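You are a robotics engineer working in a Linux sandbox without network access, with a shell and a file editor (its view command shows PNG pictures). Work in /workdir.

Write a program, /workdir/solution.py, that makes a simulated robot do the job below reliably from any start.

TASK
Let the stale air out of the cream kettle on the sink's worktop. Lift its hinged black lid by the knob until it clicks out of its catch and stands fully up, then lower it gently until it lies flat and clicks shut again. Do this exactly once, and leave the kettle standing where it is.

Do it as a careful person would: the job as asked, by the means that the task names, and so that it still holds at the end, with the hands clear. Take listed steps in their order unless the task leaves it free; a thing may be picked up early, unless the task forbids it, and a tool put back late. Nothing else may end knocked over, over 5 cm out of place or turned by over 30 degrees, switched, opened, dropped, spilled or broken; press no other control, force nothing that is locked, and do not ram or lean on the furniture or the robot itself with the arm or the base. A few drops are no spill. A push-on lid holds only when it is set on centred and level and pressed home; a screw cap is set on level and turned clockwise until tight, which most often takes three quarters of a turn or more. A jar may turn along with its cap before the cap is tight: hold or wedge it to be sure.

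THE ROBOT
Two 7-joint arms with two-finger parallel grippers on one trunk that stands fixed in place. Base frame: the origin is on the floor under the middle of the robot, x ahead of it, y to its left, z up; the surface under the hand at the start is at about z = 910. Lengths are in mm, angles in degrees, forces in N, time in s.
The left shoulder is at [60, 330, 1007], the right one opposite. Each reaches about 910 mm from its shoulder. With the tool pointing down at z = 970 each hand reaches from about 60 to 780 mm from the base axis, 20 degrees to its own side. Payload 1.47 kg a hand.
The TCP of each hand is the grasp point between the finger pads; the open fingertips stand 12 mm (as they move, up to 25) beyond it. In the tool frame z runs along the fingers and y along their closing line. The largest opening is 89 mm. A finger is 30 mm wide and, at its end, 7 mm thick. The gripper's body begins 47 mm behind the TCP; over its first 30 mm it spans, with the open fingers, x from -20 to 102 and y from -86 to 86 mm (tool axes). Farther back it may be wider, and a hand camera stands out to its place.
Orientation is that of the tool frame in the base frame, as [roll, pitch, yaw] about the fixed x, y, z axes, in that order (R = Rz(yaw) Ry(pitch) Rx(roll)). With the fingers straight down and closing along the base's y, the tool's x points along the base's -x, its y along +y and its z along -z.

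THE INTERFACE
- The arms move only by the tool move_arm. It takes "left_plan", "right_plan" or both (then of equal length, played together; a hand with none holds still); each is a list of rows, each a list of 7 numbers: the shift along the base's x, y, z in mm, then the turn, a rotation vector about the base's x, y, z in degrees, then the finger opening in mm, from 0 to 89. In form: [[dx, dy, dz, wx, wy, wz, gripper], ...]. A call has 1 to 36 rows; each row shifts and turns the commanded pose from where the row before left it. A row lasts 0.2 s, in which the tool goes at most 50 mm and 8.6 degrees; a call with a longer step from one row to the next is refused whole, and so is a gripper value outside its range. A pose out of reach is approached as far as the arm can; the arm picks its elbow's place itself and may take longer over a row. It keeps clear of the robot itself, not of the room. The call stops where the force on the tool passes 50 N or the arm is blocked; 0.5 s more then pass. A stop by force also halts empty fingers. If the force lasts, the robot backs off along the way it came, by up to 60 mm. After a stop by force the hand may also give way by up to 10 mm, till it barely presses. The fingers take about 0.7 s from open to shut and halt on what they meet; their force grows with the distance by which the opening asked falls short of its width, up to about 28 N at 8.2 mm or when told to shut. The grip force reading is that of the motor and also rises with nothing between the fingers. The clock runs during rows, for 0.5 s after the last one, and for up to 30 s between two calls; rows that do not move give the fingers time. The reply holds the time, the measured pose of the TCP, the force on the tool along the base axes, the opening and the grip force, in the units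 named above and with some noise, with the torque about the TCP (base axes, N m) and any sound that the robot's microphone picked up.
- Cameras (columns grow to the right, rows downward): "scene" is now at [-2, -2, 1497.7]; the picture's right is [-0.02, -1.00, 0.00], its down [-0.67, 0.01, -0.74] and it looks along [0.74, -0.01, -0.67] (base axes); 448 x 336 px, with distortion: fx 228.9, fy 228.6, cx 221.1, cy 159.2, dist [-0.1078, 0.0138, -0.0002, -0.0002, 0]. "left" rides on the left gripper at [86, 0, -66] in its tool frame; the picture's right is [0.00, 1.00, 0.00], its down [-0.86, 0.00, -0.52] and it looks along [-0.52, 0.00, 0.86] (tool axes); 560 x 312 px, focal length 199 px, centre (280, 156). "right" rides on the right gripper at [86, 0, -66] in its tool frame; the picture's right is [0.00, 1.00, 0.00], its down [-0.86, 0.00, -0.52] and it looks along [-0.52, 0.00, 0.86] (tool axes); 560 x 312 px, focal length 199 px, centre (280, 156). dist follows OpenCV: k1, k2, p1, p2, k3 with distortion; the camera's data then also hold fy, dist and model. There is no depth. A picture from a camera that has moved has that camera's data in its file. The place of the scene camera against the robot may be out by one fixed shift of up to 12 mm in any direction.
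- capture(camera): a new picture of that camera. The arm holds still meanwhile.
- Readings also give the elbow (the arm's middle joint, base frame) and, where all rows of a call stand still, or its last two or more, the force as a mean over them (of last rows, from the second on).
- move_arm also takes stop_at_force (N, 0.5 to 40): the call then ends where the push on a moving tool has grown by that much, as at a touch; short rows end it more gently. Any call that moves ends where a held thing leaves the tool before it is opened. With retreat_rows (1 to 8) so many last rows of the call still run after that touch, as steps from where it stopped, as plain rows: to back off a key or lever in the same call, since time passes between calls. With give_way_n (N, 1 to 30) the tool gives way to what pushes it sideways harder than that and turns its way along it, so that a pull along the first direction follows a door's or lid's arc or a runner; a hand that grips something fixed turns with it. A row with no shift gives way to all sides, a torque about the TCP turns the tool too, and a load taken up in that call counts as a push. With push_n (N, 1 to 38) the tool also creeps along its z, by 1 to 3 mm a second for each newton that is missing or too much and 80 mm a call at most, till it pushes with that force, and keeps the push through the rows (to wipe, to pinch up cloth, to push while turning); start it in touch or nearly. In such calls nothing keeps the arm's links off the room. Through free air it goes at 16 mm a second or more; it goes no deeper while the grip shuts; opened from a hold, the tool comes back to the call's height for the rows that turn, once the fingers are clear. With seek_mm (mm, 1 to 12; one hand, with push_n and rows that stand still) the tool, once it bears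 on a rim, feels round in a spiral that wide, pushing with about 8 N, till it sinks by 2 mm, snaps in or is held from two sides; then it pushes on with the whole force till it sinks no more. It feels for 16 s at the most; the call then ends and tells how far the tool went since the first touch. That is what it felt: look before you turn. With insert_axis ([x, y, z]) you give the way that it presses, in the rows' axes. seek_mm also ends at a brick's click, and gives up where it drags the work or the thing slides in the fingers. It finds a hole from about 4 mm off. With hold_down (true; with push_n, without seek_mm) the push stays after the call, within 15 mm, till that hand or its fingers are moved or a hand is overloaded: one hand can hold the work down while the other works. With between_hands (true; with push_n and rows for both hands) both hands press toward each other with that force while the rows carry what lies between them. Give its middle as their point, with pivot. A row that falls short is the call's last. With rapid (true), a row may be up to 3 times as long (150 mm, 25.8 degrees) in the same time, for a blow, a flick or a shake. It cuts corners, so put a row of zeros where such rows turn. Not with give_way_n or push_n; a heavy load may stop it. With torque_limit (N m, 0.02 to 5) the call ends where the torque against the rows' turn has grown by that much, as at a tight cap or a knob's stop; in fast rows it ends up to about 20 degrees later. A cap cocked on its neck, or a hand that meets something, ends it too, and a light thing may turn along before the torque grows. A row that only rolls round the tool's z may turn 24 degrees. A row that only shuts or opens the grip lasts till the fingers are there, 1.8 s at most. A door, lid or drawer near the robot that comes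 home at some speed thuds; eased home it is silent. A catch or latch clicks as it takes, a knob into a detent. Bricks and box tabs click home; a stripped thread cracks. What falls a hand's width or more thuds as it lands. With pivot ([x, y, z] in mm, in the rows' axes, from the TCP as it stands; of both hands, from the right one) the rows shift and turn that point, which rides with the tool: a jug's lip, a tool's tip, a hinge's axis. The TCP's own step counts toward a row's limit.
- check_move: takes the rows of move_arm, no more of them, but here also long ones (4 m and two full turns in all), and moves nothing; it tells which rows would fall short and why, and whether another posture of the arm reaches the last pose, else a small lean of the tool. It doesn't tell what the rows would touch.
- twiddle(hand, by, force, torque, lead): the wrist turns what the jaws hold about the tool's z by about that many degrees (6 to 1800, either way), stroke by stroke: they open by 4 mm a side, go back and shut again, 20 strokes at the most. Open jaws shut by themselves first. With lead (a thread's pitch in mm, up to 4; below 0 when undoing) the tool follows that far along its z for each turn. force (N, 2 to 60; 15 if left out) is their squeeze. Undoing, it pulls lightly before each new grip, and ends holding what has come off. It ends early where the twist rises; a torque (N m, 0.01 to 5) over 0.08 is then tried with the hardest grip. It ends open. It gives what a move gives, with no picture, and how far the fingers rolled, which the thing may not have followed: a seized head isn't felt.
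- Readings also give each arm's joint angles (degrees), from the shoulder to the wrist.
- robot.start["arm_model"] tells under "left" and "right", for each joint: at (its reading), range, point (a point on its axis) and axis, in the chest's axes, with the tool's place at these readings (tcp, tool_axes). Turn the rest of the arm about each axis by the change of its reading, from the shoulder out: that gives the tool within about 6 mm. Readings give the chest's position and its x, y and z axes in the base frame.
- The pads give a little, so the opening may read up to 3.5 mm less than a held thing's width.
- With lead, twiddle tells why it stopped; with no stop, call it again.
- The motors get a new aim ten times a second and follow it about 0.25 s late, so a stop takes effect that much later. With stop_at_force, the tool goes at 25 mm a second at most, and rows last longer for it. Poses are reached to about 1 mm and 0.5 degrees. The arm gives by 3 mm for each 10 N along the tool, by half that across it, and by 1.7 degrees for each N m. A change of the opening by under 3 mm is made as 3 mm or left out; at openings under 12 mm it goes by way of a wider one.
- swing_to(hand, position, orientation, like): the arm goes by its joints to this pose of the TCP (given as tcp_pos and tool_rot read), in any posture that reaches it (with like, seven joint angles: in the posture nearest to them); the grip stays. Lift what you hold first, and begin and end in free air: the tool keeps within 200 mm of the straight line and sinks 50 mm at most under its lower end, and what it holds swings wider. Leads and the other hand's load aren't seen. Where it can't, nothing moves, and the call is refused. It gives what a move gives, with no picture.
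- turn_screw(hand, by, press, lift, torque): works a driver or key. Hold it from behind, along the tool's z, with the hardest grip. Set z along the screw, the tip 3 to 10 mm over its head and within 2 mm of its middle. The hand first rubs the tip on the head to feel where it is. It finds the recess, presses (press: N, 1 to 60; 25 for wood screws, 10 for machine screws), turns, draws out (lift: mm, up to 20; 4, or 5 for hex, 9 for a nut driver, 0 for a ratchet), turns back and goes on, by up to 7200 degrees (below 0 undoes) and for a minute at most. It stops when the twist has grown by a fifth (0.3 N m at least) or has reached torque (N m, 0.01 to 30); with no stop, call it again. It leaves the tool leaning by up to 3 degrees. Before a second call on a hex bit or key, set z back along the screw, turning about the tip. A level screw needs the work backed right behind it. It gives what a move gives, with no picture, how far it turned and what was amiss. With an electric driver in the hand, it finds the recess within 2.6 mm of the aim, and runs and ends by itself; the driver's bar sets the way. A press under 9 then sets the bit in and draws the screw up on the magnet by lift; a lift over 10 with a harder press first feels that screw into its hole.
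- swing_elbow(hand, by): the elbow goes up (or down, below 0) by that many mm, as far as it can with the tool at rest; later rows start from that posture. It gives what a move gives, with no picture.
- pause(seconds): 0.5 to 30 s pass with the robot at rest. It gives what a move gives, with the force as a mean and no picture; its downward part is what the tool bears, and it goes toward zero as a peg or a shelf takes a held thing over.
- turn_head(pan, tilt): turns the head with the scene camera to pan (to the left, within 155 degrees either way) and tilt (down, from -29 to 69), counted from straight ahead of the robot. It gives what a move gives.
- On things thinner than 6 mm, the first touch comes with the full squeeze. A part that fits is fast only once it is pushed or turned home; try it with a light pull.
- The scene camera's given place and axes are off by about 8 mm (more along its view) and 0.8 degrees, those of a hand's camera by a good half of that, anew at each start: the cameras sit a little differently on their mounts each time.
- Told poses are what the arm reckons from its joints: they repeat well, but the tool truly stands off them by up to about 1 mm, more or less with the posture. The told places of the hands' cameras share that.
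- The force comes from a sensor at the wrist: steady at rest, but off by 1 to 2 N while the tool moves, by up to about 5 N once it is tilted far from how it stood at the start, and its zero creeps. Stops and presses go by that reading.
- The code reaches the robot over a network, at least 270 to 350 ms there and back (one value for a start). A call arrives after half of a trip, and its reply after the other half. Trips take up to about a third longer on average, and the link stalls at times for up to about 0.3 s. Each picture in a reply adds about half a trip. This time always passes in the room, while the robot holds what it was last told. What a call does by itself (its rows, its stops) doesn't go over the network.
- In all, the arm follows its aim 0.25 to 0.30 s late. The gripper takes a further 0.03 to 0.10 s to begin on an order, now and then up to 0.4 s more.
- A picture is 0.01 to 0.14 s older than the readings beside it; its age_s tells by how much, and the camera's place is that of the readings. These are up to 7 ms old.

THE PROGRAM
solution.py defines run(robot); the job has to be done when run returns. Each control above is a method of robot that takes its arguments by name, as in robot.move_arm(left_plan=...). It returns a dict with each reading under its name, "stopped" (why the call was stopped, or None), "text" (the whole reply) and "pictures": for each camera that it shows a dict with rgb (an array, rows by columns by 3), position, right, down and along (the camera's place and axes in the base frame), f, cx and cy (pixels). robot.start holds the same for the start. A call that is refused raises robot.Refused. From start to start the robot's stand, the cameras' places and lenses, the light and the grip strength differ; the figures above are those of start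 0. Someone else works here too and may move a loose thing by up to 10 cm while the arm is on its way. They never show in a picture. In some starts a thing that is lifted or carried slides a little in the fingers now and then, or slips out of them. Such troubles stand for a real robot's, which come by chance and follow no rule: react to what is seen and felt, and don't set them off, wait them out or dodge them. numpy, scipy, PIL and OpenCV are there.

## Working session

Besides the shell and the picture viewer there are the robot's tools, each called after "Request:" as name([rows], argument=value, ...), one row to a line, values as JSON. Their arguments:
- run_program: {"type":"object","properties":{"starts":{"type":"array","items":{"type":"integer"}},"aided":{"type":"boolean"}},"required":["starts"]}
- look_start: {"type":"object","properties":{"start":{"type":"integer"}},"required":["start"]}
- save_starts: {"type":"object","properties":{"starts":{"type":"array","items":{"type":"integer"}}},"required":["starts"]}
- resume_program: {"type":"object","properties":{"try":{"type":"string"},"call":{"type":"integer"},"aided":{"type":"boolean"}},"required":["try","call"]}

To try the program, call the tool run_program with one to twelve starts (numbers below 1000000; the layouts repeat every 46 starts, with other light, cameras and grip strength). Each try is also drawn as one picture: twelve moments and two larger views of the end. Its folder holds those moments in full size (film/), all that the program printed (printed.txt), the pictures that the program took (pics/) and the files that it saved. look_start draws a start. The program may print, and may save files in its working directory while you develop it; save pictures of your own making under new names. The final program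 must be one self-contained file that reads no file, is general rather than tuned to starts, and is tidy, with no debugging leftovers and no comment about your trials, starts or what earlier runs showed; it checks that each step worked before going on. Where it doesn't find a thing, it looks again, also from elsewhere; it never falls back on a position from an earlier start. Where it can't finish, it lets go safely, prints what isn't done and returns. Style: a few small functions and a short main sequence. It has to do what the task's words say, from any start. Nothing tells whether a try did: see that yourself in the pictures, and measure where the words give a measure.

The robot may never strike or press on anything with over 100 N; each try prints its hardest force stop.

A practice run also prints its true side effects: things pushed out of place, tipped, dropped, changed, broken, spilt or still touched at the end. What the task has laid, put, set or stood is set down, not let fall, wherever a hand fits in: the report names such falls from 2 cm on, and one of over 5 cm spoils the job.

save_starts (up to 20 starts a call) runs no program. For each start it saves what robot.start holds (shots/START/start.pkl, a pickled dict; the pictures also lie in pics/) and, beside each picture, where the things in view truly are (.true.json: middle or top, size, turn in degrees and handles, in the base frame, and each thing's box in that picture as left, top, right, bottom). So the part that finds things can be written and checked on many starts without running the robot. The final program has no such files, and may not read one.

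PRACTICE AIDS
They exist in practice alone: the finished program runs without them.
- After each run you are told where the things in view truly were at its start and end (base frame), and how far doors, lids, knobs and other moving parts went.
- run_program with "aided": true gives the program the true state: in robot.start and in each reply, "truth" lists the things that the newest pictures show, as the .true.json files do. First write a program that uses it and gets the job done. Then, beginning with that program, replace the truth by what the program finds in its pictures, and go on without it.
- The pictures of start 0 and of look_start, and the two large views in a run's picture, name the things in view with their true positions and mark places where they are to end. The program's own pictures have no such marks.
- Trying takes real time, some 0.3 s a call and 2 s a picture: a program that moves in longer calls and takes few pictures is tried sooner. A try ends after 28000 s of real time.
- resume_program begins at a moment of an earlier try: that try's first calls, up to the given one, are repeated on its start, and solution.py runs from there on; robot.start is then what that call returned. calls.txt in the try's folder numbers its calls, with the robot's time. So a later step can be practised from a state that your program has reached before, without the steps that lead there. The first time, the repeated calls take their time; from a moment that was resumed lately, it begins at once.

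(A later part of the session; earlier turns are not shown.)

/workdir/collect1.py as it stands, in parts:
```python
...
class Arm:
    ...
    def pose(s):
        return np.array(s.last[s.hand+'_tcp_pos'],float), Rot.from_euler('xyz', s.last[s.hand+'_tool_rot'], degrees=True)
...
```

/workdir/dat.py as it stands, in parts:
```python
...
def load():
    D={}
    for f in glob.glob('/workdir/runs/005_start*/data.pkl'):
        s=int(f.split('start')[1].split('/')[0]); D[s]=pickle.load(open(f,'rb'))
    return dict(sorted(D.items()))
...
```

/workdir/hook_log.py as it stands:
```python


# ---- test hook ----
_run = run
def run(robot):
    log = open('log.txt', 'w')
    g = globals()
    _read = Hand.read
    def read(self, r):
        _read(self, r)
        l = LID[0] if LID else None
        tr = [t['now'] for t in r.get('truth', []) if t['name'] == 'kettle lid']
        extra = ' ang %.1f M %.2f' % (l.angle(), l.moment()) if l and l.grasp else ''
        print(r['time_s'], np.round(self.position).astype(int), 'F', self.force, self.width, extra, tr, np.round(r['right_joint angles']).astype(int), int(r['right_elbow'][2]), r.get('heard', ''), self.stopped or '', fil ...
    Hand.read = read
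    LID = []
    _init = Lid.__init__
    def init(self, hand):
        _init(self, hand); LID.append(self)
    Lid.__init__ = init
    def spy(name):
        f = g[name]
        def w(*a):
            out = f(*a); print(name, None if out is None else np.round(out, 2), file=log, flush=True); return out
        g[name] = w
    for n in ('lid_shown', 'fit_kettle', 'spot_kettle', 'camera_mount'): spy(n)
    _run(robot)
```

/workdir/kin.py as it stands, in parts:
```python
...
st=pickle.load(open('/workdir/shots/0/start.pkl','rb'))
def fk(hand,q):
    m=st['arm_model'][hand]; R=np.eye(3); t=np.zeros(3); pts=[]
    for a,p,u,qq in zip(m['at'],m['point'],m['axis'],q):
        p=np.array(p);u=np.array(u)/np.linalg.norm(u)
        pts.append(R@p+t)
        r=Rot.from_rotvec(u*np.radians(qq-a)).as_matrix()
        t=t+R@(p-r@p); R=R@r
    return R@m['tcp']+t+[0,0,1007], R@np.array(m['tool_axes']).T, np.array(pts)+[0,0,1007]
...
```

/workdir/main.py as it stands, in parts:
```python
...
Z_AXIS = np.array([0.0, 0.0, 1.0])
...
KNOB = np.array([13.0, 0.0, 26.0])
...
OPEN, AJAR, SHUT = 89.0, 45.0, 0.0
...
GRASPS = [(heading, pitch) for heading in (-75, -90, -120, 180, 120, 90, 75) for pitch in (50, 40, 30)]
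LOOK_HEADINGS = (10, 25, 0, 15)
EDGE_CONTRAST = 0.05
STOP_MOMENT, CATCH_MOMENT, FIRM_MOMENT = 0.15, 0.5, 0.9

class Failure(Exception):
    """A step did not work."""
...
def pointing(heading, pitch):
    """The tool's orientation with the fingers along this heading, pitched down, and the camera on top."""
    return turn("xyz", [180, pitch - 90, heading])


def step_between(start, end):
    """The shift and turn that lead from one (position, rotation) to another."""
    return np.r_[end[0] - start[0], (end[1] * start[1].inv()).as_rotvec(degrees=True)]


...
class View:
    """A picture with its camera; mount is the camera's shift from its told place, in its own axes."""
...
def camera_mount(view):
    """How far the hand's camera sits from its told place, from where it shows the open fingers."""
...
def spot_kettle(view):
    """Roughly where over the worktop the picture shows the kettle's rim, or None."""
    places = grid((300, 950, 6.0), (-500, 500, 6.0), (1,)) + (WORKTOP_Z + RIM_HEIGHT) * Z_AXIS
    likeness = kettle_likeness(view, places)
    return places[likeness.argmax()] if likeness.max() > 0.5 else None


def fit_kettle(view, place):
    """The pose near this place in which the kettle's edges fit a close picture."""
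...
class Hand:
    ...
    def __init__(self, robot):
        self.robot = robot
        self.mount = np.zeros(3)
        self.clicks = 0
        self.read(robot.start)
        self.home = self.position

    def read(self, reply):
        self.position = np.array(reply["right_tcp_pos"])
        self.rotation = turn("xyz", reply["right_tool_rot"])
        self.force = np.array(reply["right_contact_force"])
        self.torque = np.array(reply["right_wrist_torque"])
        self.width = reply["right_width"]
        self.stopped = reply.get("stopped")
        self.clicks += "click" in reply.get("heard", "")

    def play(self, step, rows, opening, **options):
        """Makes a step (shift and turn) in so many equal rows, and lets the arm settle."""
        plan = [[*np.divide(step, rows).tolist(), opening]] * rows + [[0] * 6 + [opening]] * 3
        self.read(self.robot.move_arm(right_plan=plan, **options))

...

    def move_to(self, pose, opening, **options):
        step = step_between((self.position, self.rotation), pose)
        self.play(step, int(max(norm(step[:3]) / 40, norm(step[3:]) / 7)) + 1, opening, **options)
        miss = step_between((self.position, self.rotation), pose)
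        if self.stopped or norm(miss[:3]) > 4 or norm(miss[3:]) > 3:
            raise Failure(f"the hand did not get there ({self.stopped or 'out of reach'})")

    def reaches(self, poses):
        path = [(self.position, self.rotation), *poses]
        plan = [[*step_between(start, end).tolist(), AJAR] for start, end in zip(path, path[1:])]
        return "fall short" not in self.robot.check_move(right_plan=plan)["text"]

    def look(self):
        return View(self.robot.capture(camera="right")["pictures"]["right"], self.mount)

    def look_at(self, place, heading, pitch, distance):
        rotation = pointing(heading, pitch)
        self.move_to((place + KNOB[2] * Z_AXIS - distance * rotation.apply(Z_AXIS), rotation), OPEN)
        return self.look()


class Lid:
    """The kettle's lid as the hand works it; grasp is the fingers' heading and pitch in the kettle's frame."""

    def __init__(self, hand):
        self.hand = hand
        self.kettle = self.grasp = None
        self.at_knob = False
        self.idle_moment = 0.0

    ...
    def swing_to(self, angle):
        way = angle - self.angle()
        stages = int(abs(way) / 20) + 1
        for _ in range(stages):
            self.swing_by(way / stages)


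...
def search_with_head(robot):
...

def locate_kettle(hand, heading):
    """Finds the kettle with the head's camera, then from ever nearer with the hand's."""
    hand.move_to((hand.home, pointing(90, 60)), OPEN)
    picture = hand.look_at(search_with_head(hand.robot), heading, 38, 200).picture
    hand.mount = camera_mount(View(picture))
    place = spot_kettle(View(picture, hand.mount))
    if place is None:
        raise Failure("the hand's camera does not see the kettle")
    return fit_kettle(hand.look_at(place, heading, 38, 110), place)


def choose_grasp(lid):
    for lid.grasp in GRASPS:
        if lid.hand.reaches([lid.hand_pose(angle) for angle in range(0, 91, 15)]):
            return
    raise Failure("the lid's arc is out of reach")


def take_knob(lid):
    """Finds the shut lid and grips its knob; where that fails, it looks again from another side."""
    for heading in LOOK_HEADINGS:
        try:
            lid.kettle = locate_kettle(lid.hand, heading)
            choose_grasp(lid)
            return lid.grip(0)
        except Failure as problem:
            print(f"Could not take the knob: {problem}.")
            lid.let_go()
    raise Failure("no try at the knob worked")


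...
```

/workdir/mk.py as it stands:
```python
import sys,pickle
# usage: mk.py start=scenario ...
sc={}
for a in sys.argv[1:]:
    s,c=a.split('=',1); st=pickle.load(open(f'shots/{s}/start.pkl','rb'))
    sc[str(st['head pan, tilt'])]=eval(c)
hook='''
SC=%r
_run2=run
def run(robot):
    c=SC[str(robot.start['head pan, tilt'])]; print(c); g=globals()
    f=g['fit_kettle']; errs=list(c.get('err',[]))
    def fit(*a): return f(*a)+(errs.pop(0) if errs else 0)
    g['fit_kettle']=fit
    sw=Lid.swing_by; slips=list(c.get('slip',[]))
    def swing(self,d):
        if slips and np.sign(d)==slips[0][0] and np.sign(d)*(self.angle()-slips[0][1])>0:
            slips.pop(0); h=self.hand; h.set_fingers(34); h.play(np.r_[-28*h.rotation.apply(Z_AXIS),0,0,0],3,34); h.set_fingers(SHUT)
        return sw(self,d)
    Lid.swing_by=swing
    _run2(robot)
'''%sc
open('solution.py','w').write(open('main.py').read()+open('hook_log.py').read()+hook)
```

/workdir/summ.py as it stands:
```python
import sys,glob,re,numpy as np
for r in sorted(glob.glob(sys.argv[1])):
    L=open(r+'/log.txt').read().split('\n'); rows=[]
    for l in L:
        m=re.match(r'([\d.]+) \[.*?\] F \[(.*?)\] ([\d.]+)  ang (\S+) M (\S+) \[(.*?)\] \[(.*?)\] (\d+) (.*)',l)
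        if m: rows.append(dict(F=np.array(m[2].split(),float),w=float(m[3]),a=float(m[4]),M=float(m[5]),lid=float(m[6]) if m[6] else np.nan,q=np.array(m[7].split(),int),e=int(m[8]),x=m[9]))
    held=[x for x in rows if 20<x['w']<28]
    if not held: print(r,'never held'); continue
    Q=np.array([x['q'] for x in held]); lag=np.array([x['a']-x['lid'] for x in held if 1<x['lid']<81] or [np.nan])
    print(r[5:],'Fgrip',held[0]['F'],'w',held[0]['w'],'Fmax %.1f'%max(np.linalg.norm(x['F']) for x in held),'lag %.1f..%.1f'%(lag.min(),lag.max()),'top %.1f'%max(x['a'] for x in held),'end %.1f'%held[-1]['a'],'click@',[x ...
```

Request:
run_program(starts=[36,1,2,3,4,5,6,7], aided=true)

```text
start 36: the program ran to its end; ended at 145 s after 63 calls; force stops 0; side effects: none; picture: runs/013_start36/film.png
truly, at the start (base frame, mm): kettle lid middle [649.0, -6.0, 1125.0], turned to -0.0 degrees (shut 0.0, open 82.0); hand brush middle [378.0, 300.0, 949.0], turned -90.0 degrees; kettle switch middle [551.0, -58.0, 948.0], turned to 0.0 degrees (shut 0.0, open 14.0)
truly, at the end (base frame, mm): kettle lid middle [648.0, -5.0, 1125.0], turned to -0.0 degrees (shut 0.0, open 82.0); kettle middle [648.0, -33.0, 1024.0], turned -89.0 degrees; kettle switch middle [552.0, -58.0, 948.0], turned to 0.0 degrees (shut 0.0, open 14.0); kettle base middle [648.0, -2.0, 921.0], turned -90.0 degrees; hand brush middle [378.0, 300.0, 949.0], turned -90.0 degrees; kettle base plug middle [888.0, -140.0, 1070.0], turned -90.0 degrees
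truly, parts that move: kettle lid turns from 0 (shut) to 82 (open) degrees: -0 at the start, -0 to 82 on the way, -0 at the end; kettle switch turns from 0 (shut) to 14 (open) degrees: 0 at the start, 0 to 0 on the way, 0 at the end; top sink unit drawer slides from 0 (shut) to 475 (open) mm: 0 at the start, 0 to 0 on the way, 0 at the end; mini oven door turns from 0 (shut) to 88 (open) degrees: -0 at the start, -0 to -0 on the way, -0 at the end
{'slip': [(1, 30)]}
Mishap: the knob slipped out of the fingers and the lid fell.
Done: the lid was fully up and has clicked shut again.

start 1: the program ran to its end; ended at 106 s after 49 calls; force stops 0; side effects: none; picture: runs/013_start1/film.png
truly, at the start (base frame, mm): kettle lid middle [649.0, -56.0, 1125.0], turned to -0.0 degrees (shut 0.0, open 82.0); hand brush middle [378.0, 250.0, 949.0], turned -90.0 degrees; kettle switch middle [551.0, -108.0, 948.0], turned to 0.0 degrees (shut 0.0, open 14.0)
truly, at the end (base frame, mm): kettle lid middle [648.0, -56.0, 1125.0], turned to -0.0 degrees (shut 0.0, open 82.0); kettle middle [648.0, -84.0, 1024.0], turned -90.0 degrees; kettle switch middle [551.0, -108.0, 948.0], turned to 0.0 degrees (shut 0.0, open 14.0); kettle base middle [648.0, -52.0, 921.0], turned -90.0 degrees; hand brush middle [378.0, 250.0, 949.0], turned -90.0 degrees; kettle base plug middle [888.0, -190.0, 1070.0], turned -90.0 degrees
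truly, parts that move: kettle lid turns from 0 (shut) to 82 (open) degrees: -0 at the start, -0 to 82 on the way, -0 at the end; kettle switch turns from 0 (shut) to 14 (open) degrees: 0 at the start, 0 to 0 on the way, 0 at the end; top sink unit drawer slides from 0 (shut) to 475 (open) mm: 0 at the start, 0 to 0 on the way, 0 at the end; mini oven door turns from 0 (shut) to 88 (open) degrees: -0 at the start, -0 to -0 on the way, -0 at the end
{'slip': [(-1, 100)]}
Mishap: the knob slipped out of the fingers and the lid fell.
Done: the lid was fully up and has clicked shut again.

start 2: the program ran to its end; ended at 116 s after 52 calls; force stops 0; side effects: none; picture: runs/013_start2/film.png
truly, at the start (base frame, mm): kettle lid middle [699.0, -6.0, 1125.0], turned to -0.0 degrees (shut 0.0, open 82.0); hand brush middle [428.0, 299.0, 949.0], turned -90.0 degrees
truly, at the end (base frame, mm): kettle lid middle [698.0, -5.0, 1125.0], turned to -0.0 degrees (shut 0.0, open 82.0); kettle middle [698.0, -33.0, 1024.0], turned -90.0 degrees; kettle switch middle [601.0, -57.0, 948.0], turned to 0.0 degrees (shut 0.0, open 14.0); kettle base middle [698.0, -2.0, 921.0], turned -90.0 degrees; hand brush middle [428.0, 299.0, 949.0], turned -90.0 degrees; kettle base plug middle [938.0, -140.0, 1070.0], turned -90.0 degrees
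truly, parts that move: kettle lid turns from 0 (shut) to 82 (open) degrees: -0 at the start, -0 to 82 on the way, -0 at the end; kettle switch turns from 0 (shut) to 14 (open) degrees: 0 at the start, 0 to 0 on the way, 0 at the end; top sink unit drawer slides from 0 (shut) to 475 (open) mm: 0 at the start, 0 to 0 on the way, 0 at the end
{'slip': [(-1, 50)]}
Mishap: the knob slipped out of the fingers and the lid fell.
Done: the lid was fully up and has clicked shut again.

start 3: the program ran to its end; ended at 65 s after 29 calls; force stops 0; side effects: oven door is still touched; picture: runs/013_start3/film.png
truly, at the start (base frame, mm): kettle lid middle [649.0, 44.0, 1125.0], turned to -0.0 degrees (shut 0.0, open 82.0); hand brush middle [378.0, 350.0, 949.0], turned -90.0 degrees; kettle switch middle [551.0, -8.0, 948.0], turned to 0.0 degrees (shut 0.0, open 14.0)
truly, at the end (base frame, mm): kettle lid middle [649.0, -4.0, 1182.0], turned to 81.8 degrees (shut 0.0, open 82.0); kettle middle [649.0, 18.0, 1024.0], turned -90.0 degrees; kettle switch middle [552.0, -7.0, 948.0], turned to 0.0 degrees (shut 0.0, open 14.0); kettle base plug middle [888.0, -90.0, 1070.0], turned -90.0 degrees; kettle base middle [648.0, 48.0, 921.0], turned -90.0 degrees; kettle base cord middle [838.0, -38.0, 938.0]; hand brush middle [378.0, 350.0, 949.0], turned -90.0 degrees; mini oven door middle [543.0, -472.0, 1023.0], turned to -0.0 degrees (shut 0.0, open 88.0)
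truly, parts that move: kettle lid turns from 0 (shut) to 82 (open) degrees: -0 at the start, -0 to 81.8 on the way, 81.8 at the end; kettle switch turns from 0 (shut) to 14 (open) degrees: 0 at the start, 0 to 0 on the way, 0 at the end; top sink unit drawer slides from 0 (shut) to 475 (open) mm: 0 at the start, 0 to 0 on the way, 0 at the end; mini oven door turns from 0 (shut) to 88 (open) degrees: -0 at the start, -0 to -0 on the way, -0 at the end
{'slip': [(1, 79.5)]}
Mishap: the knob slipped out of the fingers; the lid stands.
Not done: lifting the lid fully up and shutting it (the hand did not get there (out of reach)).

start 4: the program ran to its end; ended at 118 s after 54 calls; force stops 0; side effects: none; picture: runs/013_start4/film.png
truly, at the start (base frame, mm): kettle lid middle [649.0, -6.0, 1125.0], turned to -0.0 degrees (shut 0.0, open 82.0); hand brush middle [378.0, 300.0, 949.0], turned -90.0 degrees; kettle switch middle [551.0, -58.0, 948.0], turned to 0.0 degrees (shut 0.0, open 14.0)
truly, at the end (base frame, mm): kettle lid middle [649.0, -6.0, 1125.0], turned to -0.0 degrees (shut 0.0, open 82.0); kettle middle [648.0, -34.0, 1024.0], turned -91.0 degrees; kettle switch middle [551.0, -57.0, 948.0], turned to 0.0 degrees (shut 0.0, open 14.0); hand brush middle [378.0, 300.0, 949.0], turned -90.0 degrees; kettle base middle [648.0, -2.0, 921.0], turned -90.0 degrees; kettle base plug middle [888.0, -140.0, 1070.0], turned -90.0 degrees
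truly, parts that move: kettle lid turns from 0 (shut) to 82 (open) degrees: -0 at the start, -0 to 82 on the way, -0 at the end; kettle switch turns from 0 (shut) to 14 (open) degrees: 0 at the start, 0 to 0 on the way, 0 at the end; top sink unit drawer slides from 0 (shut) to 475 (open) mm: 0 at the start, 0 to 0 on the way, 0 at the end
{'err': [[0, 14, 0, 0]]}
Could not take the knob: the hand did not get there (stopped in row 2 (right hand): the force on the tool changed by as much as was asked; the commanded pose now lies on the row's line, as far along as the tool got).
Done: the lid was fully up and has clicked shut again.

start 5: the program ran to its end; ended at 118 s after 53 calls; force stops 0; side effects: none; picture: runs/013_start5/film.png
truly, at the start (base frame, mm): kettle lid middle [599.0, -56.0, 1125.0], turned to -0.0 degrees (shut 0.0, open 82.0); kettle switch middle [501.0, -108.0, 948.0], turned to 0.0 degrees (shut 0.0, open 14.0); kettle middle [598.0, -84.0, 1024.0], turned -90.0 degrees
truly, at the end (base frame, mm): kettle lid middle [598.0, -56.0, 1125.0], turned to -0.0 degrees (shut 0.0, open 82.0); kettle middle [597.0, -84.0, 1024.0], turned -90.0 degrees; kettle switch middle [501.0, -108.0, 948.0], turned to 0.0 degrees (shut 0.0, open 14.0); kettle base middle [598.0, -52.0, 921.0], turned -90.0 degrees; kettle base plug middle [838.0, -190.0, 1070.0], turned -90.0 degrees
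truly, parts that move: kettle lid turns from 0 (shut) to 82 (open) degrees: -0 at the start, -0 to 82 on the way, -0 at the end; kettle switch turns from 0 (shut) to 14 (open) degrees: 0 at the start, 0 to 0 on the way, 0 at the end; top sink unit drawer slides from 0 (shut) to 475 (open) mm: 0 at the start, 0 to 0 on the way, 0 at the end
{'err': [[30, -30, 0, 0]]}
Could not take the knob: the lid is not where it was seen.
Done: the lid was fully up and has clicked shut again.

start 6: the program ran to its end; ended at 86 s after 37 calls; force stops 0; side effects: none; picture: runs/013_start6/film.png
truly, at the start (base frame, mm): kettle lid middle [649.0, -55.0, 1125.0], turned to -0.0 degrees (shut 0.0, open 82.0); hand brush middle [378.0, 250.0, 949.0], turned -90.0 degrees
truly, at the end (base frame, mm): kettle lid middle [648.0, -56.0, 1125.0], turned to -0.0 degrees (shut 0.0, open 82.0); kettle middle [648.0, -84.0, 1024.0], turned -89.0 degrees; kettle switch middle [552.0, -109.0, 948.0], turned to 0.0 degrees (shut 0.0, open 14.0); kettle base middle [648.0, -52.0, 921.0], turned -90.0 degrees; hand brush middle [378.0, 250.0, 949.0], turned -90.0 degrees; kettle base plug middle [888.0, -190.0, 1070.0], turned -90.0 degrees
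truly, parts that move: kettle lid turns from 0 (shut) to 82 (open) degrees: -0 at the start, -0 to 82 on the way, -0 at the end; kettle switch turns from 0 (shut) to 14 (open) degrees: 0 at the start, 0 to 0 on the way, 0 at the end; top sink unit drawer slides from 0 (shut) to 475 (open) mm: 0 at the start, 0 to 0 on the way, 0 at the end
{'err': [[0, 0, -4, 0]]}
Done: the lid was fully up and has clicked shut again.

start 7: the program ran to its end; ended at 115 s after 52 calls; force stops 0; side effects: none; picture: runs/013_start7/film.png
truly, at the start (base frame, mm): kettle lid middle [699.0, -6.0, 1125.0], turned to -0.0 degrees (shut 0.0, open 82.0); hand brush middle [428.0, 299.0, 949.0], turned -90.0 degrees
truly, at the end (base frame, mm): kettle lid middle [699.0, -6.0, 1125.0], turned to -0.0 degrees (shut 0.0, open 82.0); kettle middle [698.0, -34.0, 1024.0], turned -90.0 degrees; kettle switch middle [602.0, -58.0, 948.0], turned to 0.0 degrees (shut 0.0, open 14.0); kettle base middle [698.0, -2.0, 921.0], turned -90.0 degrees; hand brush middle [428.0, 299.0, 949.0], turned -90.0 degrees; kettle base plug middle [938.0, -140.0, 1070.0], turned -90.0 degrees
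truly, parts that move: kettle lid turns from 0 (shut) to 82 (open) degrees: -0 at the start, -0 to 82 on the way, -0 at the end; kettle switch turns from 0 (shut) to 14 (open) degrees: 0 at the start, 0 to 0 on the way, 0 at the end; top sink unit drawer slides from 0 (shut) to 475 (open) mm: 0 at the start, 0 to 0 on the way, 0 at the end
{'err': [[-14, 0, 0, 0]]}
Could not take the knob: the lid is not where it was seen.
Done: the lid was fully up and has clicked shut again.
```

```bash
cd /workdir && cat runs/013_start3/log.txt | cut -c1-200 | tail -22; echo; grep -A12 -m1 "ang 8[2-4]" runs/013_start1/log.txt | cut -c1-200; python3 summ.py 'runs/013_*'
```

```text
15.7 [ 562   37 1216] F [ 0.3 -0.1  0. ] 88.9  [-0.0] [-35  -4  74  99 -32  40  49] 1299  
fit_kettle [ 648.69   49.05 1123.25   89.97]
21.2 [ 614   53 1203] F [ 0.4 -0.3 -0.2] 45.2  ang -0.1 M 0.05 [-0.0] [-10  27  69  74 -52  65  45] 1260  
24.6 [ 643   61 1165] F [ 0.2 -0.1  0. ] 45.2  ang -0.0 M 0.01 [-0.0] [ -5  32  64  73 -56  62  46] 1244  
lid_shown 0.75
27.7 [ 643   60 1165] F [ 0.4 -2.2 -0.1] 23.7  ang -0.1 M 0.06 [-0.0] [ -5  32  64  73 -56  62  46] 1244  
30.0 [ 644   55 1173] F [ 0.5 -2.3 -1. ] 23.7  ang 6.7 M -0.04 [6.8] [-13  30  68  78 -52  54  48] 1251  
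33.3 [ 644   37 1192] F [-0.5 -3.1 -1.6] 23.7  ang 24.3 M 0.01 [24.3] [-32  29  79  90 -46  36  52] 1258  
36.6 [ 644   15 1204] F [-0.4 -3.5 -2.4] 23.7  ang 41.8 M 0.05 [41.7] [-45  33  87 101 -43  17  57] 1250  
40.0 [ 643   -9 1209] F [ 0.3 -3.4 -2.7] 23.7  ang 59.3 M 0.08 [59.0] [-51  38  88 109 -42  -2  61] 1234  
43.4 [ 644  -34 1206] F [ 0.5 -2.3 -4.9] 23.7  ang 76.6 M 0.08 [76.1] [-51  46  85 115 -41 -20  62] 1208  
45.0 [ 644  -36 1205] F [ 0.5 -2.3 -5.3] 23.7  ang 77.7 M 0.10 [77.1] [-50  46  84 115 -41 -21  62] 1207  
46.7 [ 644  -37 1205] F [ 0.3 -1.9 -5.8] 23.7  ang 78.8 M 0.12 [78.2] [-50  46  84 115 -41 -22  62] 1205  
48.4 [ 644  -39 1204] F [ 0.  -2.  -5.8] 23.7  ang 79.9 M 0.12 [79.2] [-50  46  83 115 -42 -24  64] 1204  
52.0 [ 644  -39 1204] F [ 0.5 -0.7  0.1] 33.5  ang 79.8 M 0.09 [81.8] [-50  46  83 115 -42 -24  64] 1204  
54.1 [ 626  -60 1204] F [ 0.5 -0.7  0.1] 33.5  ang 80.3 M 0.10 [81.8] [-57  48  87 120 -44 -24  65] 1202  
56.6 [ 626  -60 1204] F [ 0.6 -0.8  0. ] 0.0  ang 80.3 M 0.11 [81.8] [-57  48  87 120 -44 -24  65] 1202  
58.3 [ 626  -61 1204] F [ 0.4 -0.6  0.1] 0.0  ang 81.2 M 0.07 [81.8] [-57  48  87 120 -44 -25  65] 1201  
60.8 [ 626  -61 1204] F [ 0.4 -0.7  0.3] 45.2  ang 81.2 M 0.05 [81.8] [-57  48  87 120 -44 -25  65] 1201  
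62.1 [ 618  -69 1203] F [ 0.3 -0.8  0. ] 45.2  ang 81.2 M 0.11 [81.8] [-60  48  89 123 -45 -25  65] 1201  stopped in row 2 (right hand): the arm was blocked; the commanded pose is now the measured one
lid_shown 0.84
64.4 [ 609  -75 1204] F [ 0.7 -0.7 -0.2] 45.2  ang 81.9 M 0.14 [81.8] [-62  50  90 124 -46 -25  65] 1196  

52.2 [ 645 -142 1203] F [0.6 2.2 0. ] 23.7  ang 83.0 M -0.31 [82.0] [-67  69 102 125 -12 -11  20] 1123  
56.0 [ 645 -142 1203] F [ 0.1  2.8 -0.7] 23.7  ang 83.2 M -0.20 [82.0] [-66  69 102 125 -12 -11  20] 1121  
58.2 [ 645 -143 1203] F [ 0.1  0.4 -0.1] 33.6  ang 83.3 M -0.02 [81.9] [-67  70 103 125 -12 -10  20] 1119  
60.3 [ 628 -164 1201] F [ 0.3  0.4 -0.1] 33.6  ang 83.3 M -0.02 [81.9] [-72  71 104 129 -13  -9  20] 1113  
62.7 [ 628 -164 1201] F [ 0.3  0.4 -0.2] 0.0  ang 83.3 M -0.00 [81.9] [-72  71 104 129 -13  -9  20] 1113  
66.2 [ 628 -137 1214] F [0.2 0.3 0.1] 0.0  ang 64.1 M -0.05 [-0.0] [-76  52 107 123 -11   2  24] 1201 click 
68.6 [ 628 -138 1214] F [-0.1  0.2  0. ] 45.1  ang 64.1 M -0.03 [-0.0] [-76  52 107 123 -11   2  24] 1201  
71.2 [ 535 -252 1241] F [ 0.5  0.5 -0.1] 45.1  ang 64.2 M -0.05 [-0.0] [-104   66  123  135  -13   19   24] 1151  
lid_shown 0.39
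76.2 [ 294 -129 1308] F [ 0.1  0.2 -0.3] 88.3  ang -8.5 M -0.04 [-0.0] [-76  50 149  96 -17  98 -20] 1230  
spot_kettle [ 624.  -38. 1122.]
82.0 [ 469  -65 1272] F [-0.1  0.2 -0.2] 88.3  ang 2.6 M -0.06 [-0.0] [-109   28  160  113  -49   57   54] 1288  
camera_mount [ 1.65 -2.88 -4.66]
013_start1 Fgrip [0.2 0.2 0.1] w 23.7 Fmax 3.2 lag -0.1..0.2 top 83.2 end -0.8 click@ [64.1] |J1| 108 |J3| 132 |J5| 36 J6 -11 |J7| 33 elb 1121 ['[ 649.71  -51.23 1121.86   90.07]', '0.68', '0.39', '[ 649.29  -51.19 1123.11   90.14]', '0.68', '0.98']
013_start2 Fgrip [-0.9 -2.4  0. ] w 23.6 Fmax 3.5 lag -0.1..1.7 top 83.9 end -0.3 click@ [45.4] |J1| 137 |J3| 146 |J5| 123 J6 31 |J7| 50 elb 1242 ['[ 6.98460e+02 -1.80000e-01  1.12221e+03  8.98400e+01]', '0.73', '0.48', '[6.98290e+02 3.20000e-01 1.12297e+03 8.99300e+01]', '0.75', '0.98']
013_start3 Fgrip [ 0.4 -2.2 -0.1] w 23.7 Fmax 6.1 lag -0.1..0.7 top 79.9 end 79.9 click@ [] |J1| 51 |J3| 88 |J5| 56 J6 -24 |J7| 64 elb 1204 ['[ 648.69   49.05 1123.25   89.97]', '0.75', '0.84']
013_start36 Fgrip [ 2.1 -1.2 -0.1] w 23.6 Fmax 7.8 lag 0.0..1.9 top 84.2 end -0.6 click@ [41.9, 0.5] |J1| 121 |J3| 143 |J5| 121 J6 25 |J7| 55 elb 1267 ['[ 649.04   -1.82 1122.23   90.48]', '0.91', '0.36', '[ 648.56   -1.61 1123.37   90.6 ]', '0.91', '1.0']
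013_start4 Fgrip [-0.1 -2.6  0.1] w 23.7 Fmax 7.1 lag 0.2..3.7 top 86.0 end 0.5 click@ [2.4] |J1| 94 |J3| 112 |J5| 123 J6 25 |J7| 57 elb 1255 ['[ 648.6    13.92 1123.     90.28]', '[ 6.48490e+02 -2.50000e-01  1.12372e+03  9.01300e+01]', '0.73', '1.0']
013_start5 Fgrip [ 0.1 -2.5  0.1] w 23.5 Fmax 3.5 lag -0.1..1.4 top 83.8 end 0.4 click@ [1.2] |J1| 59 |J3| 82 |J5| 119 J6 32 |J7| 49 elb 1290 ['[ 630.52  -80.85 1122.07   89.97]', '0.07', '[ 600.53  -50.63 1122.39   89.74]', '0.59', '0.98']
013_start6 Fgrip [-1.3 -1.3  5.7] w 23.5 Fmax 6.7 lag -0.1..1.8 top 82.7 end 1.5 click@ [1.8] |J1| 55 |J3| 78 |J5| 117 J6 27 |J7| 50 elb 1288 ['[ 647.51  -51.69 1117.47   90.33]', '0.5', '1.0']
013_start7 Fgrip [-0.4 -0.4 -0.4] w 23.5 Fmax 2.7 lag 0.1..0.8 top 83.0 end 0.5 click@ [1.2] |J1| 52 |J3| 94 |J5| 50 J6 -11 |J7| 40 elb 1121 ['[ 685.87   -1.74 1121.18   90.55]', '0.07', '[ 699.17   -1.83 1122.03   90.5 ]', '0.64', '1.0']
```

View /workdir/runs/013_start3/film.png

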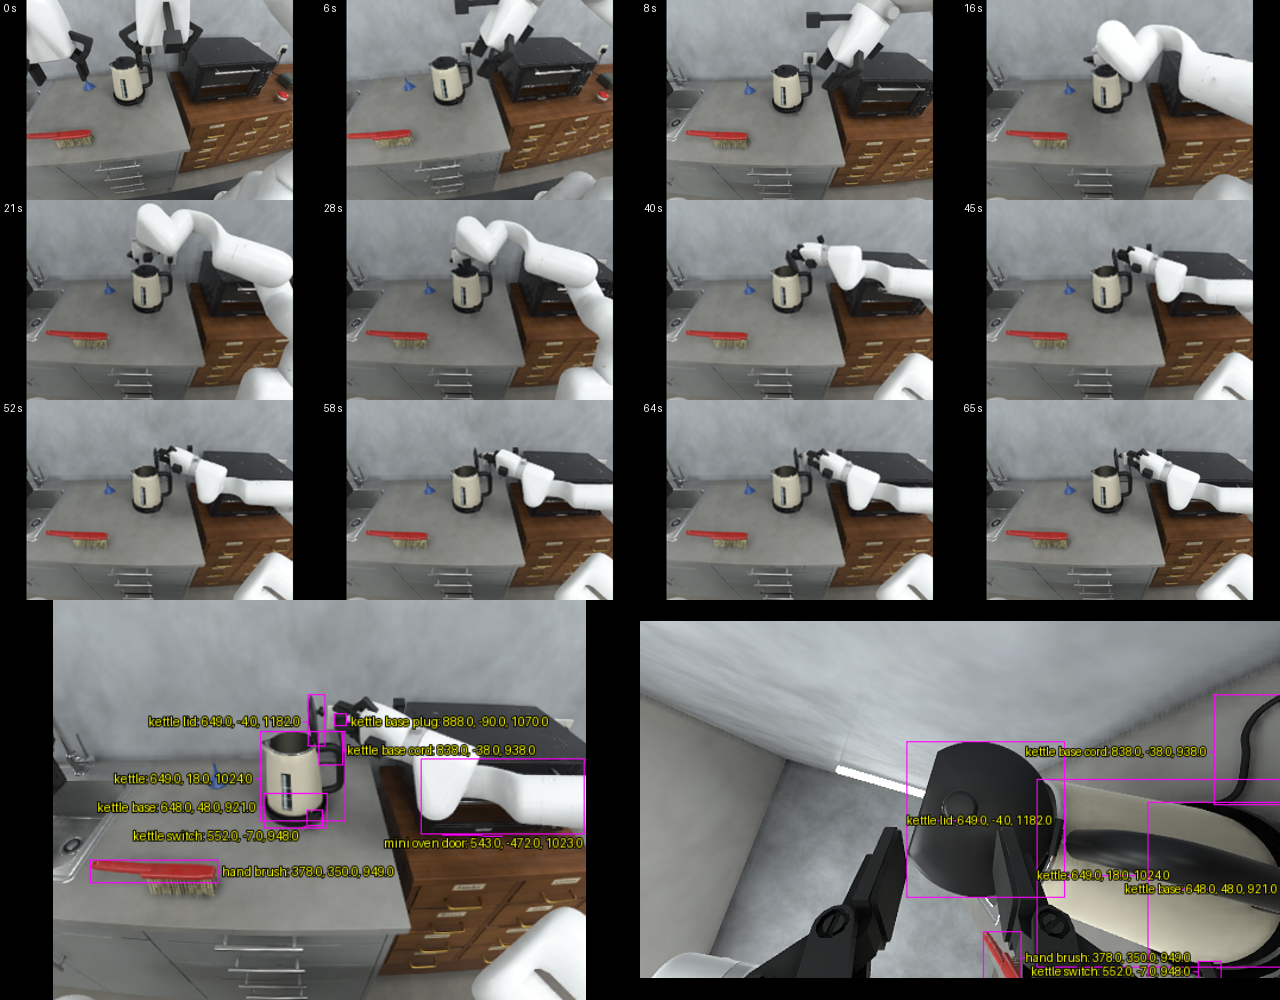

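```bash
cd /workdir && python3 - <<'EOF'
from kin import *
np.set_printoptions(precision=0,suppress=True,linewidth=200)
m=st['arm_model']['right']
print(np.array(m['at'])); print(np.array(m['point'])); print(np.round(m['axis'],2).tolist())
for q in ([-60,48,89,123,-45,-25,65],[-50,46,83,115,-42,-24,64],[-66,69,102,125,-12,-11,20],[-72,71,104,129,-13,-9,20],[-114,-2,132,112,128,45,-58],[-22,-14,24,129,120,59,-50],[-102,-28,124,77,15,47,13],[-5,32,64,73,-56,62,46]):
    P,R,pts=fk('right',q); print(q,P,*pts[3:])
import json
print([ (t['name'],t.get('middle'),t.get('size')) for t in json.load(open('shots/3/pics/000_scene.true.json'))['things']])
EOF
```

```text
[  56.  -17.  -11.   74.   -4.  123. -136.]
[[  60. -330.    0.]
 [  60. -330.    0.]
 [  12. -402.  280.]
 [  48. -367.  295.]
 [ 228. -203.  548.]
 [ 228. -203.  548.]
 [ 283. -150.  451.]]
[[0.0, 0.0, 1.0], [-0.83, 0.56, 0.0], [-0.16, -0.25, 0.96], [-0.71, 0.7, 0.06], [0.61, 0.58, 0.55], [-0.69, 0.73, -0.0], [0.0, -0.0, -1.0]]
[-60, 48, 89, 123, -45, -25, 65] [ 615.  -69. 1204.] [ 215. -493. 1202.] [ 457. -253. 1117.] [ 457. -253. 1117.] [ 523. -186. 1197.]
[-50, 46, 83, 115, -42, -24, 64] [ 646.  -41. 1207.] [ 238. -461. 1206.] [ 483. -224. 1124.] [ 483. -224. 1124.] [ 551. -157. 1203.]
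[-66, 69, 102, 125, -12, -11, 20] [ 646. -138. 1198.] [ 217. -555. 1122.] [ 447. -291. 1138.] [ 447. -291. 1138.] [ 553. -255. 1188.]
[-72, 71, 104, 129, -13, -9, 20] [ 629. -163. 1197.] [ 193. -574. 1114.] [ 430. -316. 1136.] [ 430. -316. 1136.] [ 537. -280. 1187.]
[-114, -2, 132, 112, 128, 45, -58] [ 641.  -36. 1210.] [ 114. -304. 1299.] [ 443. -199. 1234.] [ 443. -199. 1234.] [ 550. -153. 1194.]
[-22, -14, 24, 129, 120, 59, -50] [ 594. -148. 1200.] [  45. -301. 1303.] [ 387. -301. 1222.] [ 387. -301. 1222.] [ 499. -263. 1187.]
[-102, -28, 124, 77, 15, 47, 13] [ 645.   61. 1164.] [ 137. -179. 1252.] [ 440.  -11. 1304.] [ 440.  -11. 1304.] [ 552.   36. 1278.]
[-5, 32, 64, 73, -56, 62, 46] [ 645.   60. 1163.] [ 238. -298. 1243.] [ 467.  -43. 1320.] [ 467.  -43. 1320.] [ 552.   36. 1279.]
[('kettle lid', None, None), ('hand brush', None, [284.0, 36.0, 78.0]), ('kettle switch', None, None)]
```

```bash
cd /workdir && python3 - <<'EOF'
s=open('main.py').read()
s=s.replace('''LOOK_HEADINGS = (10, 25, 0, 15)
''','''LOOK_HEADINGS = (10, 25, 0, 15)
ELBOW_IN = [-65, -45, 85, 105, 20, 50, 10]  # joint angles from which the wrist stays high along the lid's arc
''')
i=s.index("    def move_to(self, pose, opening"); j=s.index("    def reaches(")
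s=s[:i]+'''    def confirm(self, pose):
        miss = step_between(self.pose, pose)
        if self.stopped or norm(miss[:3]) > 4 or norm(miss[3:]) > 3:
            raise Failure(f"the hand did not get there ({self.stopped or 'out of reach'})")

    def move_to(self, pose, opening, **options):
        step = step_between(self.pose, pose)
        self.play(step, int(max(norm(step[:3]) / 40, norm(step[3:]) / 7)) + 1, opening, **options)
        self.confirm(pose)

    def take_posture(self, pose, joints):
        """Goes to a pose in free air, with the arm as near as can be to these joint angles."""
        self.read(self.robot.swing_to(hand="right", position=pose[0].tolist(), like=joints,
                                      orientation=pose[1].as_euler("xyz", degrees=True).tolist()))
        self.move_to(pose, OPEN)

'''+s[j:]
s=s.replace("path = [(self.position, self.rotation), *poses]","path = [self.pose, *poses]")
s=s.replace("        self.home = self.position\n","        self.home = self.pose\n")
s=s.replace('''        self.force = np.array(''','''        self.pose = self.position, self.rotation
        self.force = np.array(''')
i=s.index("    def look_at("); j=s.index("class Lid:")
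s=s[:i].rstrip()+"\n\n\n"+s[j:]
i=s.index("def locate_kettle("); j=s.index("def choose_grasp(")
s=s[:i]+'''def lookout(place, heading, distance):
    """The hand's pose for looking at the kettle's rim from this distance."""
    rotation = pointing(heading, 38)
    return place + KNOB[2] * Z_AXIS - distance * rotation.apply(Z_AXIS), rotation


def locate_kettle(hand, heading):
    """Finds the kettle with the head's camera, then from ever nearer with the hand's."""
    hand.take_posture(hand.home, hand.robot.start["right_joint angles"])
    hand.take_posture(lookout(search_with_head(hand.robot), heading, 200), ELBOW_IN)
    picture = hand.look().picture
    hand.mount = camera_mount(View(picture))
    place = spot_kettle(View(picture, hand.mount))
    if place is None:
        raise Failure("the hand's camera does not see the kettle")
    hand.move_to(lookout(place, heading, 110), OPEN)
    return fit_kettle(hand.look(), place)


'''+s[j:]
s=s.replace("except Failure as problem:\n            print(f\"Could not take","except (Failure, lid.hand.robot.Refused) as problem:\n            print(f\"Could not take")
open('main.py','w').write(s)
s=open('summ.py').read()
s=s.replace("import sys,glob,re,numpy as np","import sys,glob,re,numpy as np\nfrom kin import fk")
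s=s.replace("'elb',min(x['e'] for x in held)","'elb',min(x['e'] for x in held),'wristz %d'%min(fk('right',x['q'])[2][4][2] for x in rows),'q0',held[0]['q']")
open('summ.py','w').write(s)
EOF
python3 mk.py "0=dict()" "1=dict()" "34=dict()" "3=dict(slip=[(1,79.5)])" "4=dict()" "30=dict(slip=[(1,79.5)])" "10=dict(slip=[(-1,50)])"; python3 -c "import solution"
```

```text
(no output)
```

Request:
run_program(starts=[0,1,34,3,4,30,10], aided=true)

```text
start 0: the program ran to its end; ended at 91 s after 42 calls; force stops 0; side effects: none; picture: runs/014_start0/film.png
truly, at the start (base frame, mm): kettle lid middle [599.0, -56.0, 1125.0], turned to -0.0 degrees (shut 0.0, open 82.0); kettle switch middle [501.0, -108.0, 948.0], turned to 0.0 degrees (shut 0.0, open 14.0)
truly, at the end (base frame, mm): kettle lid middle [599.0, -55.0, 1125.0], turned to -0.0 degrees (shut 0.0, open 82.0); kettle middle [598.0, -83.0, 1024.0], turned -89.0 degrees; kettle switch middle [502.0, -108.0, 948.0], turned to 0.0 degrees (shut 0.0, open 14.0); kettle base middle [598.0, -52.0, 921.0], turned -90.0 degrees; kettle base plug middle [838.0, -190.0, 1070.0], turned -90.0 degrees
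truly, parts that move: kettle lid turns from 0 (shut) to 82 (open) degrees: -0 at the start, -0 to 82 on the way, -0 at the end; kettle switch turns from 0 (shut) to 14 (open) degrees: 0 at the start, 0 to 0 on the way, 0 at the end; top sink unit drawer slides from 0 (shut) to 475 (open) mm: 0 at the start, 0 to 0 on the way, 0 at the end
{}
Done: the lid was fully up and has clicked shut again.

start 1: the program ran to its end; ended at 88 s after 42 calls; force stops 0; side effects: none; picture: runs/014_start1/film.png
truly, at the start (base frame, mm): kettle lid middle [649.0, -56.0, 1125.0], turned to -0.0 degrees (shut 0.0, open 82.0); hand brush middle [378.0, 250.0, 949.0], turned -90.0 degrees; kettle switch middle [551.0, -108.0, 948.0], turned to 0.0 degrees (shut 0.0, open 14.0)
truly, at the end (base frame, mm): kettle lid middle [648.0, -56.0, 1125.0], turned to -0.0 degrees (shut 0.0, open 82.0); kettle middle [648.0, -84.0, 1024.0], turned -90.0 degrees; kettle switch middle [551.0, -108.0, 948.0], turned to 0.0 degrees (shut 0.0, open 14.0); kettle base middle [648.0, -52.0, 921.0], turned -90.0 degrees; hand brush middle [378.0, 250.0, 949.0], turned -90.0 degrees; kettle base plug middle [888.0, -190.0, 1070.0], turned -90.0 degrees
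truly, parts that move: kettle lid turns from 0 (shut) to 82 (open) degrees: -0 at the start, -0 to 82 on the way, -0 at the end; kettle switch turns from 0 (shut) to 14 (open) degrees: 0 at the start, 0 to 0 on the way, 0 at the end; top sink unit drawer slides from 0 (shut) to 475 (open) mm: 0 at the start, 0 to 0 on the way, 0 at the end
{}
Done: the lid was fully up and has clicked shut again.

start 34: the program ran to its end; ended at 95 s after 44 calls; force stops 0; side effects: none; picture: runs/014_start34/film.png
truly, at the start (base frame, mm): kettle lid middle [699.0, -6.0, 1125.0], turned to -0.0 degrees (shut 0.0, open 82.0); hand brush middle [428.0, 299.0, 949.0], turned -90.0 degrees
truly, at the end (base frame, mm): kettle lid middle [698.0, -5.0, 1125.0], turned to -0.0 degrees (shut 0.0, open 82.0); kettle middle [698.0, -33.0, 1024.0], turned -90.0 degrees; kettle switch middle [601.0, -57.0, 948.0], turned to 0.0 degrees (shut 0.0, open 14.0); kettle base middle [698.0, -2.0, 921.0], turned -90.0 degrees; hand brush middle [428.0, 299.0, 949.0], turned -90.0 degrees; kettle base plug middle [938.0, -140.0, 1070.0], turned -90.0 degrees
truly, parts that move: kettle lid turns from 0 (shut) to 82 (open) degrees: -0 at the start, -0 to 82 on the way, -0 at the end; kettle switch turns from 0 (shut) to 14 (open) degrees: 0 at the start, 0 to 0 on the way, 0 at the end; top sink unit drawer slides from 0 (shut) to 475 (open) mm: 0 at the start, 0 to 0 on the way, 0 at the end
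{}
Done: the lid was fully up and has clicked shut again.

start 3: the program ran to its end; ended at 134 s after 62 calls; force stops 0; side effects: none; picture: runs/014_start3/film.png
truly, at the start (base frame, mm): kettle lid middle [649.0, 44.0, 1125.0], turned to -0.0 degrees (shut 0.0, open 82.0); hand brush middle [378.0, 350.0, 949.0], turned -90.0 degrees; kettle switch middle [551.0, -8.0, 948.0], turned to 0.0 degrees (shut 0.0, open 14.0)
truly, at the end (base frame, mm): kettle lid middle [649.0, 46.0, 1125.0], turned to -0.0 degrees (shut 0.0, open 82.0); kettle middle [649.0, 18.0, 1024.0], turned -90.0 degrees; kettle switch middle [552.0, -7.0, 948.0], turned to 0.0 degrees (shut 0.0, open 14.0); hand brush middle [378.0, 350.0, 949.0], turned -90.0 degrees; kettle base middle [648.0, 49.0, 921.0], turned -90.0 degrees; kettle base plug middle [888.0, -90.0, 1070.0], turned -90.0 degrees
truly, parts that move: kettle lid turns from 0 (shut) to 82 (open) degrees: -0 at the start, -0 to 82 on the way, -0 at the end; kettle switch turns from 0 (shut) to 14 (open) degrees: 0 at the start, 0 to 0 on the way, 0 at the end; top sink unit drawer slides from 0 (shut) to 475 (open) mm: 0 at the start, 0 to 0 on the way, 0 at the end; mini oven door turns from 0 (shut) to 88 (open) degrees: -0 at the start, -0 to -0 on the way, -0 at the end
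{'slip': [(1, 79.5)]}
Mishap: the knob slipped out of the fingers; the lid stands.
Done: the lid was fully up and has clicked shut again.

start 4: the program ran to its end; ended at 91 s after 43 calls; force stops 0; side effects: none; picture: runs/014_start4/film.png
truly, at the start (base frame, mm): kettle lid middle [649.0, -6.0, 1125.0], turned to -0.0 degrees (shut 0.0, open 82.0); hand brush middle [378.0, 300.0, 949.0], turned -90.0 degrees; kettle switch middle [551.0, -58.0, 948.0], turned to 0.0 degrees (shut 0.0, open 14.0)
truly, at the end (base frame, mm): kettle lid middle [649.0, -6.0, 1125.0], turned to -0.0 degrees (shut 0.0, open 82.0); kettle middle [648.0, -34.0, 1024.0], turned -90.0 degrees; kettle switch middle [552.0, -58.0, 948.0], turned to 0.0 degrees (shut 0.0, open 14.0); hand brush middle [378.0, 300.0, 949.0], turned -90.0 degrees; kettle base middle [648.0, -2.0, 921.0], turned -90.0 degrees; kettle base plug middle [888.0, -140.0, 1070.0], turned -90.0 degrees
truly, parts that move: kettle lid turns from 0 (shut) to 82 (open) degrees: -0 at the start, -0 to 82 on the way, -0 at the end; kettle switch turns from 0 (shut) to 14 (open) degrees: 0 at the start, 0 to 0 on the way, 0 at the end; top sink unit drawer slides from 0 (shut) to 475 (open) mm: 0 at the start, 0 to 0 on the way, 0 at the end
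{}
Done: the lid was fully up and has clicked shut again.

start 30: the program ran to its end; ended at 121 s after 56 calls; force stops 0; side effects: none; picture: runs/014_start30/film.png
truly, at the start (base frame, mm): kettle lid middle [649.0, -56.0, 1125.0], turned to -0.0 degrees (shut 0.0, open 82.0); hand brush middle [378.0, 250.0, 949.0], turned -90.0 degrees
truly, at the end (base frame, mm): kettle lid middle [649.0, -56.0, 1125.0], turned to -0.0 degrees (shut 0.0, open 82.0); kettle middle [648.0, -84.0, 1024.0], turned -90.0 degrees; kettle switch middle [552.0, -108.0, 948.0], turned to 0.0 degrees (shut 0.0, open 14.0); kettle base middle [648.0, -52.0, 921.0], turned -90.0 degrees; hand brush middle [378.0, 250.0, 949.0], turned -90.0 degrees; kettle base plug middle [888.0, -190.0, 1070.0], turned -90.0 degrees
truly, parts that move: kettle lid turns from 0 (shut) to 82 (open) degrees: -0 at the start, -0 to 82 on the way, -0 at the end; kettle switch turns from 0 (shut) to 14 (open) degrees: 0 at the start, 0 to 0 on the way, 0 at the end; top sink unit drawer slides from 0 (shut) to 475 (open) mm: 0 at the start, 0 to 0 on the way, 0 at the end; mini oven door turns from 0 (shut) to 88 (open) degrees: -0 at the start, -0 to -0 on the way, -0 at the end
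{'slip': [(1, 79.5)]}
Mishap: the knob slipped out of the fingers; the lid stands.
Done: the lid was fully up and has clicked shut again.

start 10: the program ran to its end; ended at 119 s after 57 calls; force stops 0; side effects: none; picture: runs/014_start10/film.png
truly, at the start (base frame, mm): kettle lid middle [599.0, -56.0, 1125.0], turned to -0.0 degrees (shut 0.0, open 82.0); kettle switch middle [501.0, -108.0, 948.0], turned to 0.0 degrees (shut 0.0, open 14.0)
truly, at the end (base frame, mm): kettle lid middle [598.0, -57.0, 1125.0], turned to -0.0 degrees (shut 0.0, open 82.0); kettle middle [598.0, -85.0, 1024.0], turned -89.0 degrees; kettle switch middle [502.0, -111.0, 948.0], turned to 0.0 degrees (shut 0.0, open 14.0); kettle base middle [598.0, -52.0, 921.0], turned -90.0 degrees; kettle base plug middle [838.0, -190.0, 1070.0], turned -90.0 degrees
truly, parts that move: kettle lid turns from 0 (shut) to 82 (open) degrees: -0 at the start, -0 to 82 on the way, -0 at the end; kettle switch turns from 0 (shut) to 14 (open) degrees: 0 at the start, 0 to 0 on the way, 0 at the end; top sink unit drawer slides from 0 (shut) to 475 (open) mm: 0 at the start, 0 to 0 on the way, 0 at the end
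{'slip': [(-1, 50)]}
Mishap: the knob slipped out of the fingers and the lid fell.
Done: the lid was fully up and has clicked shut again.
```

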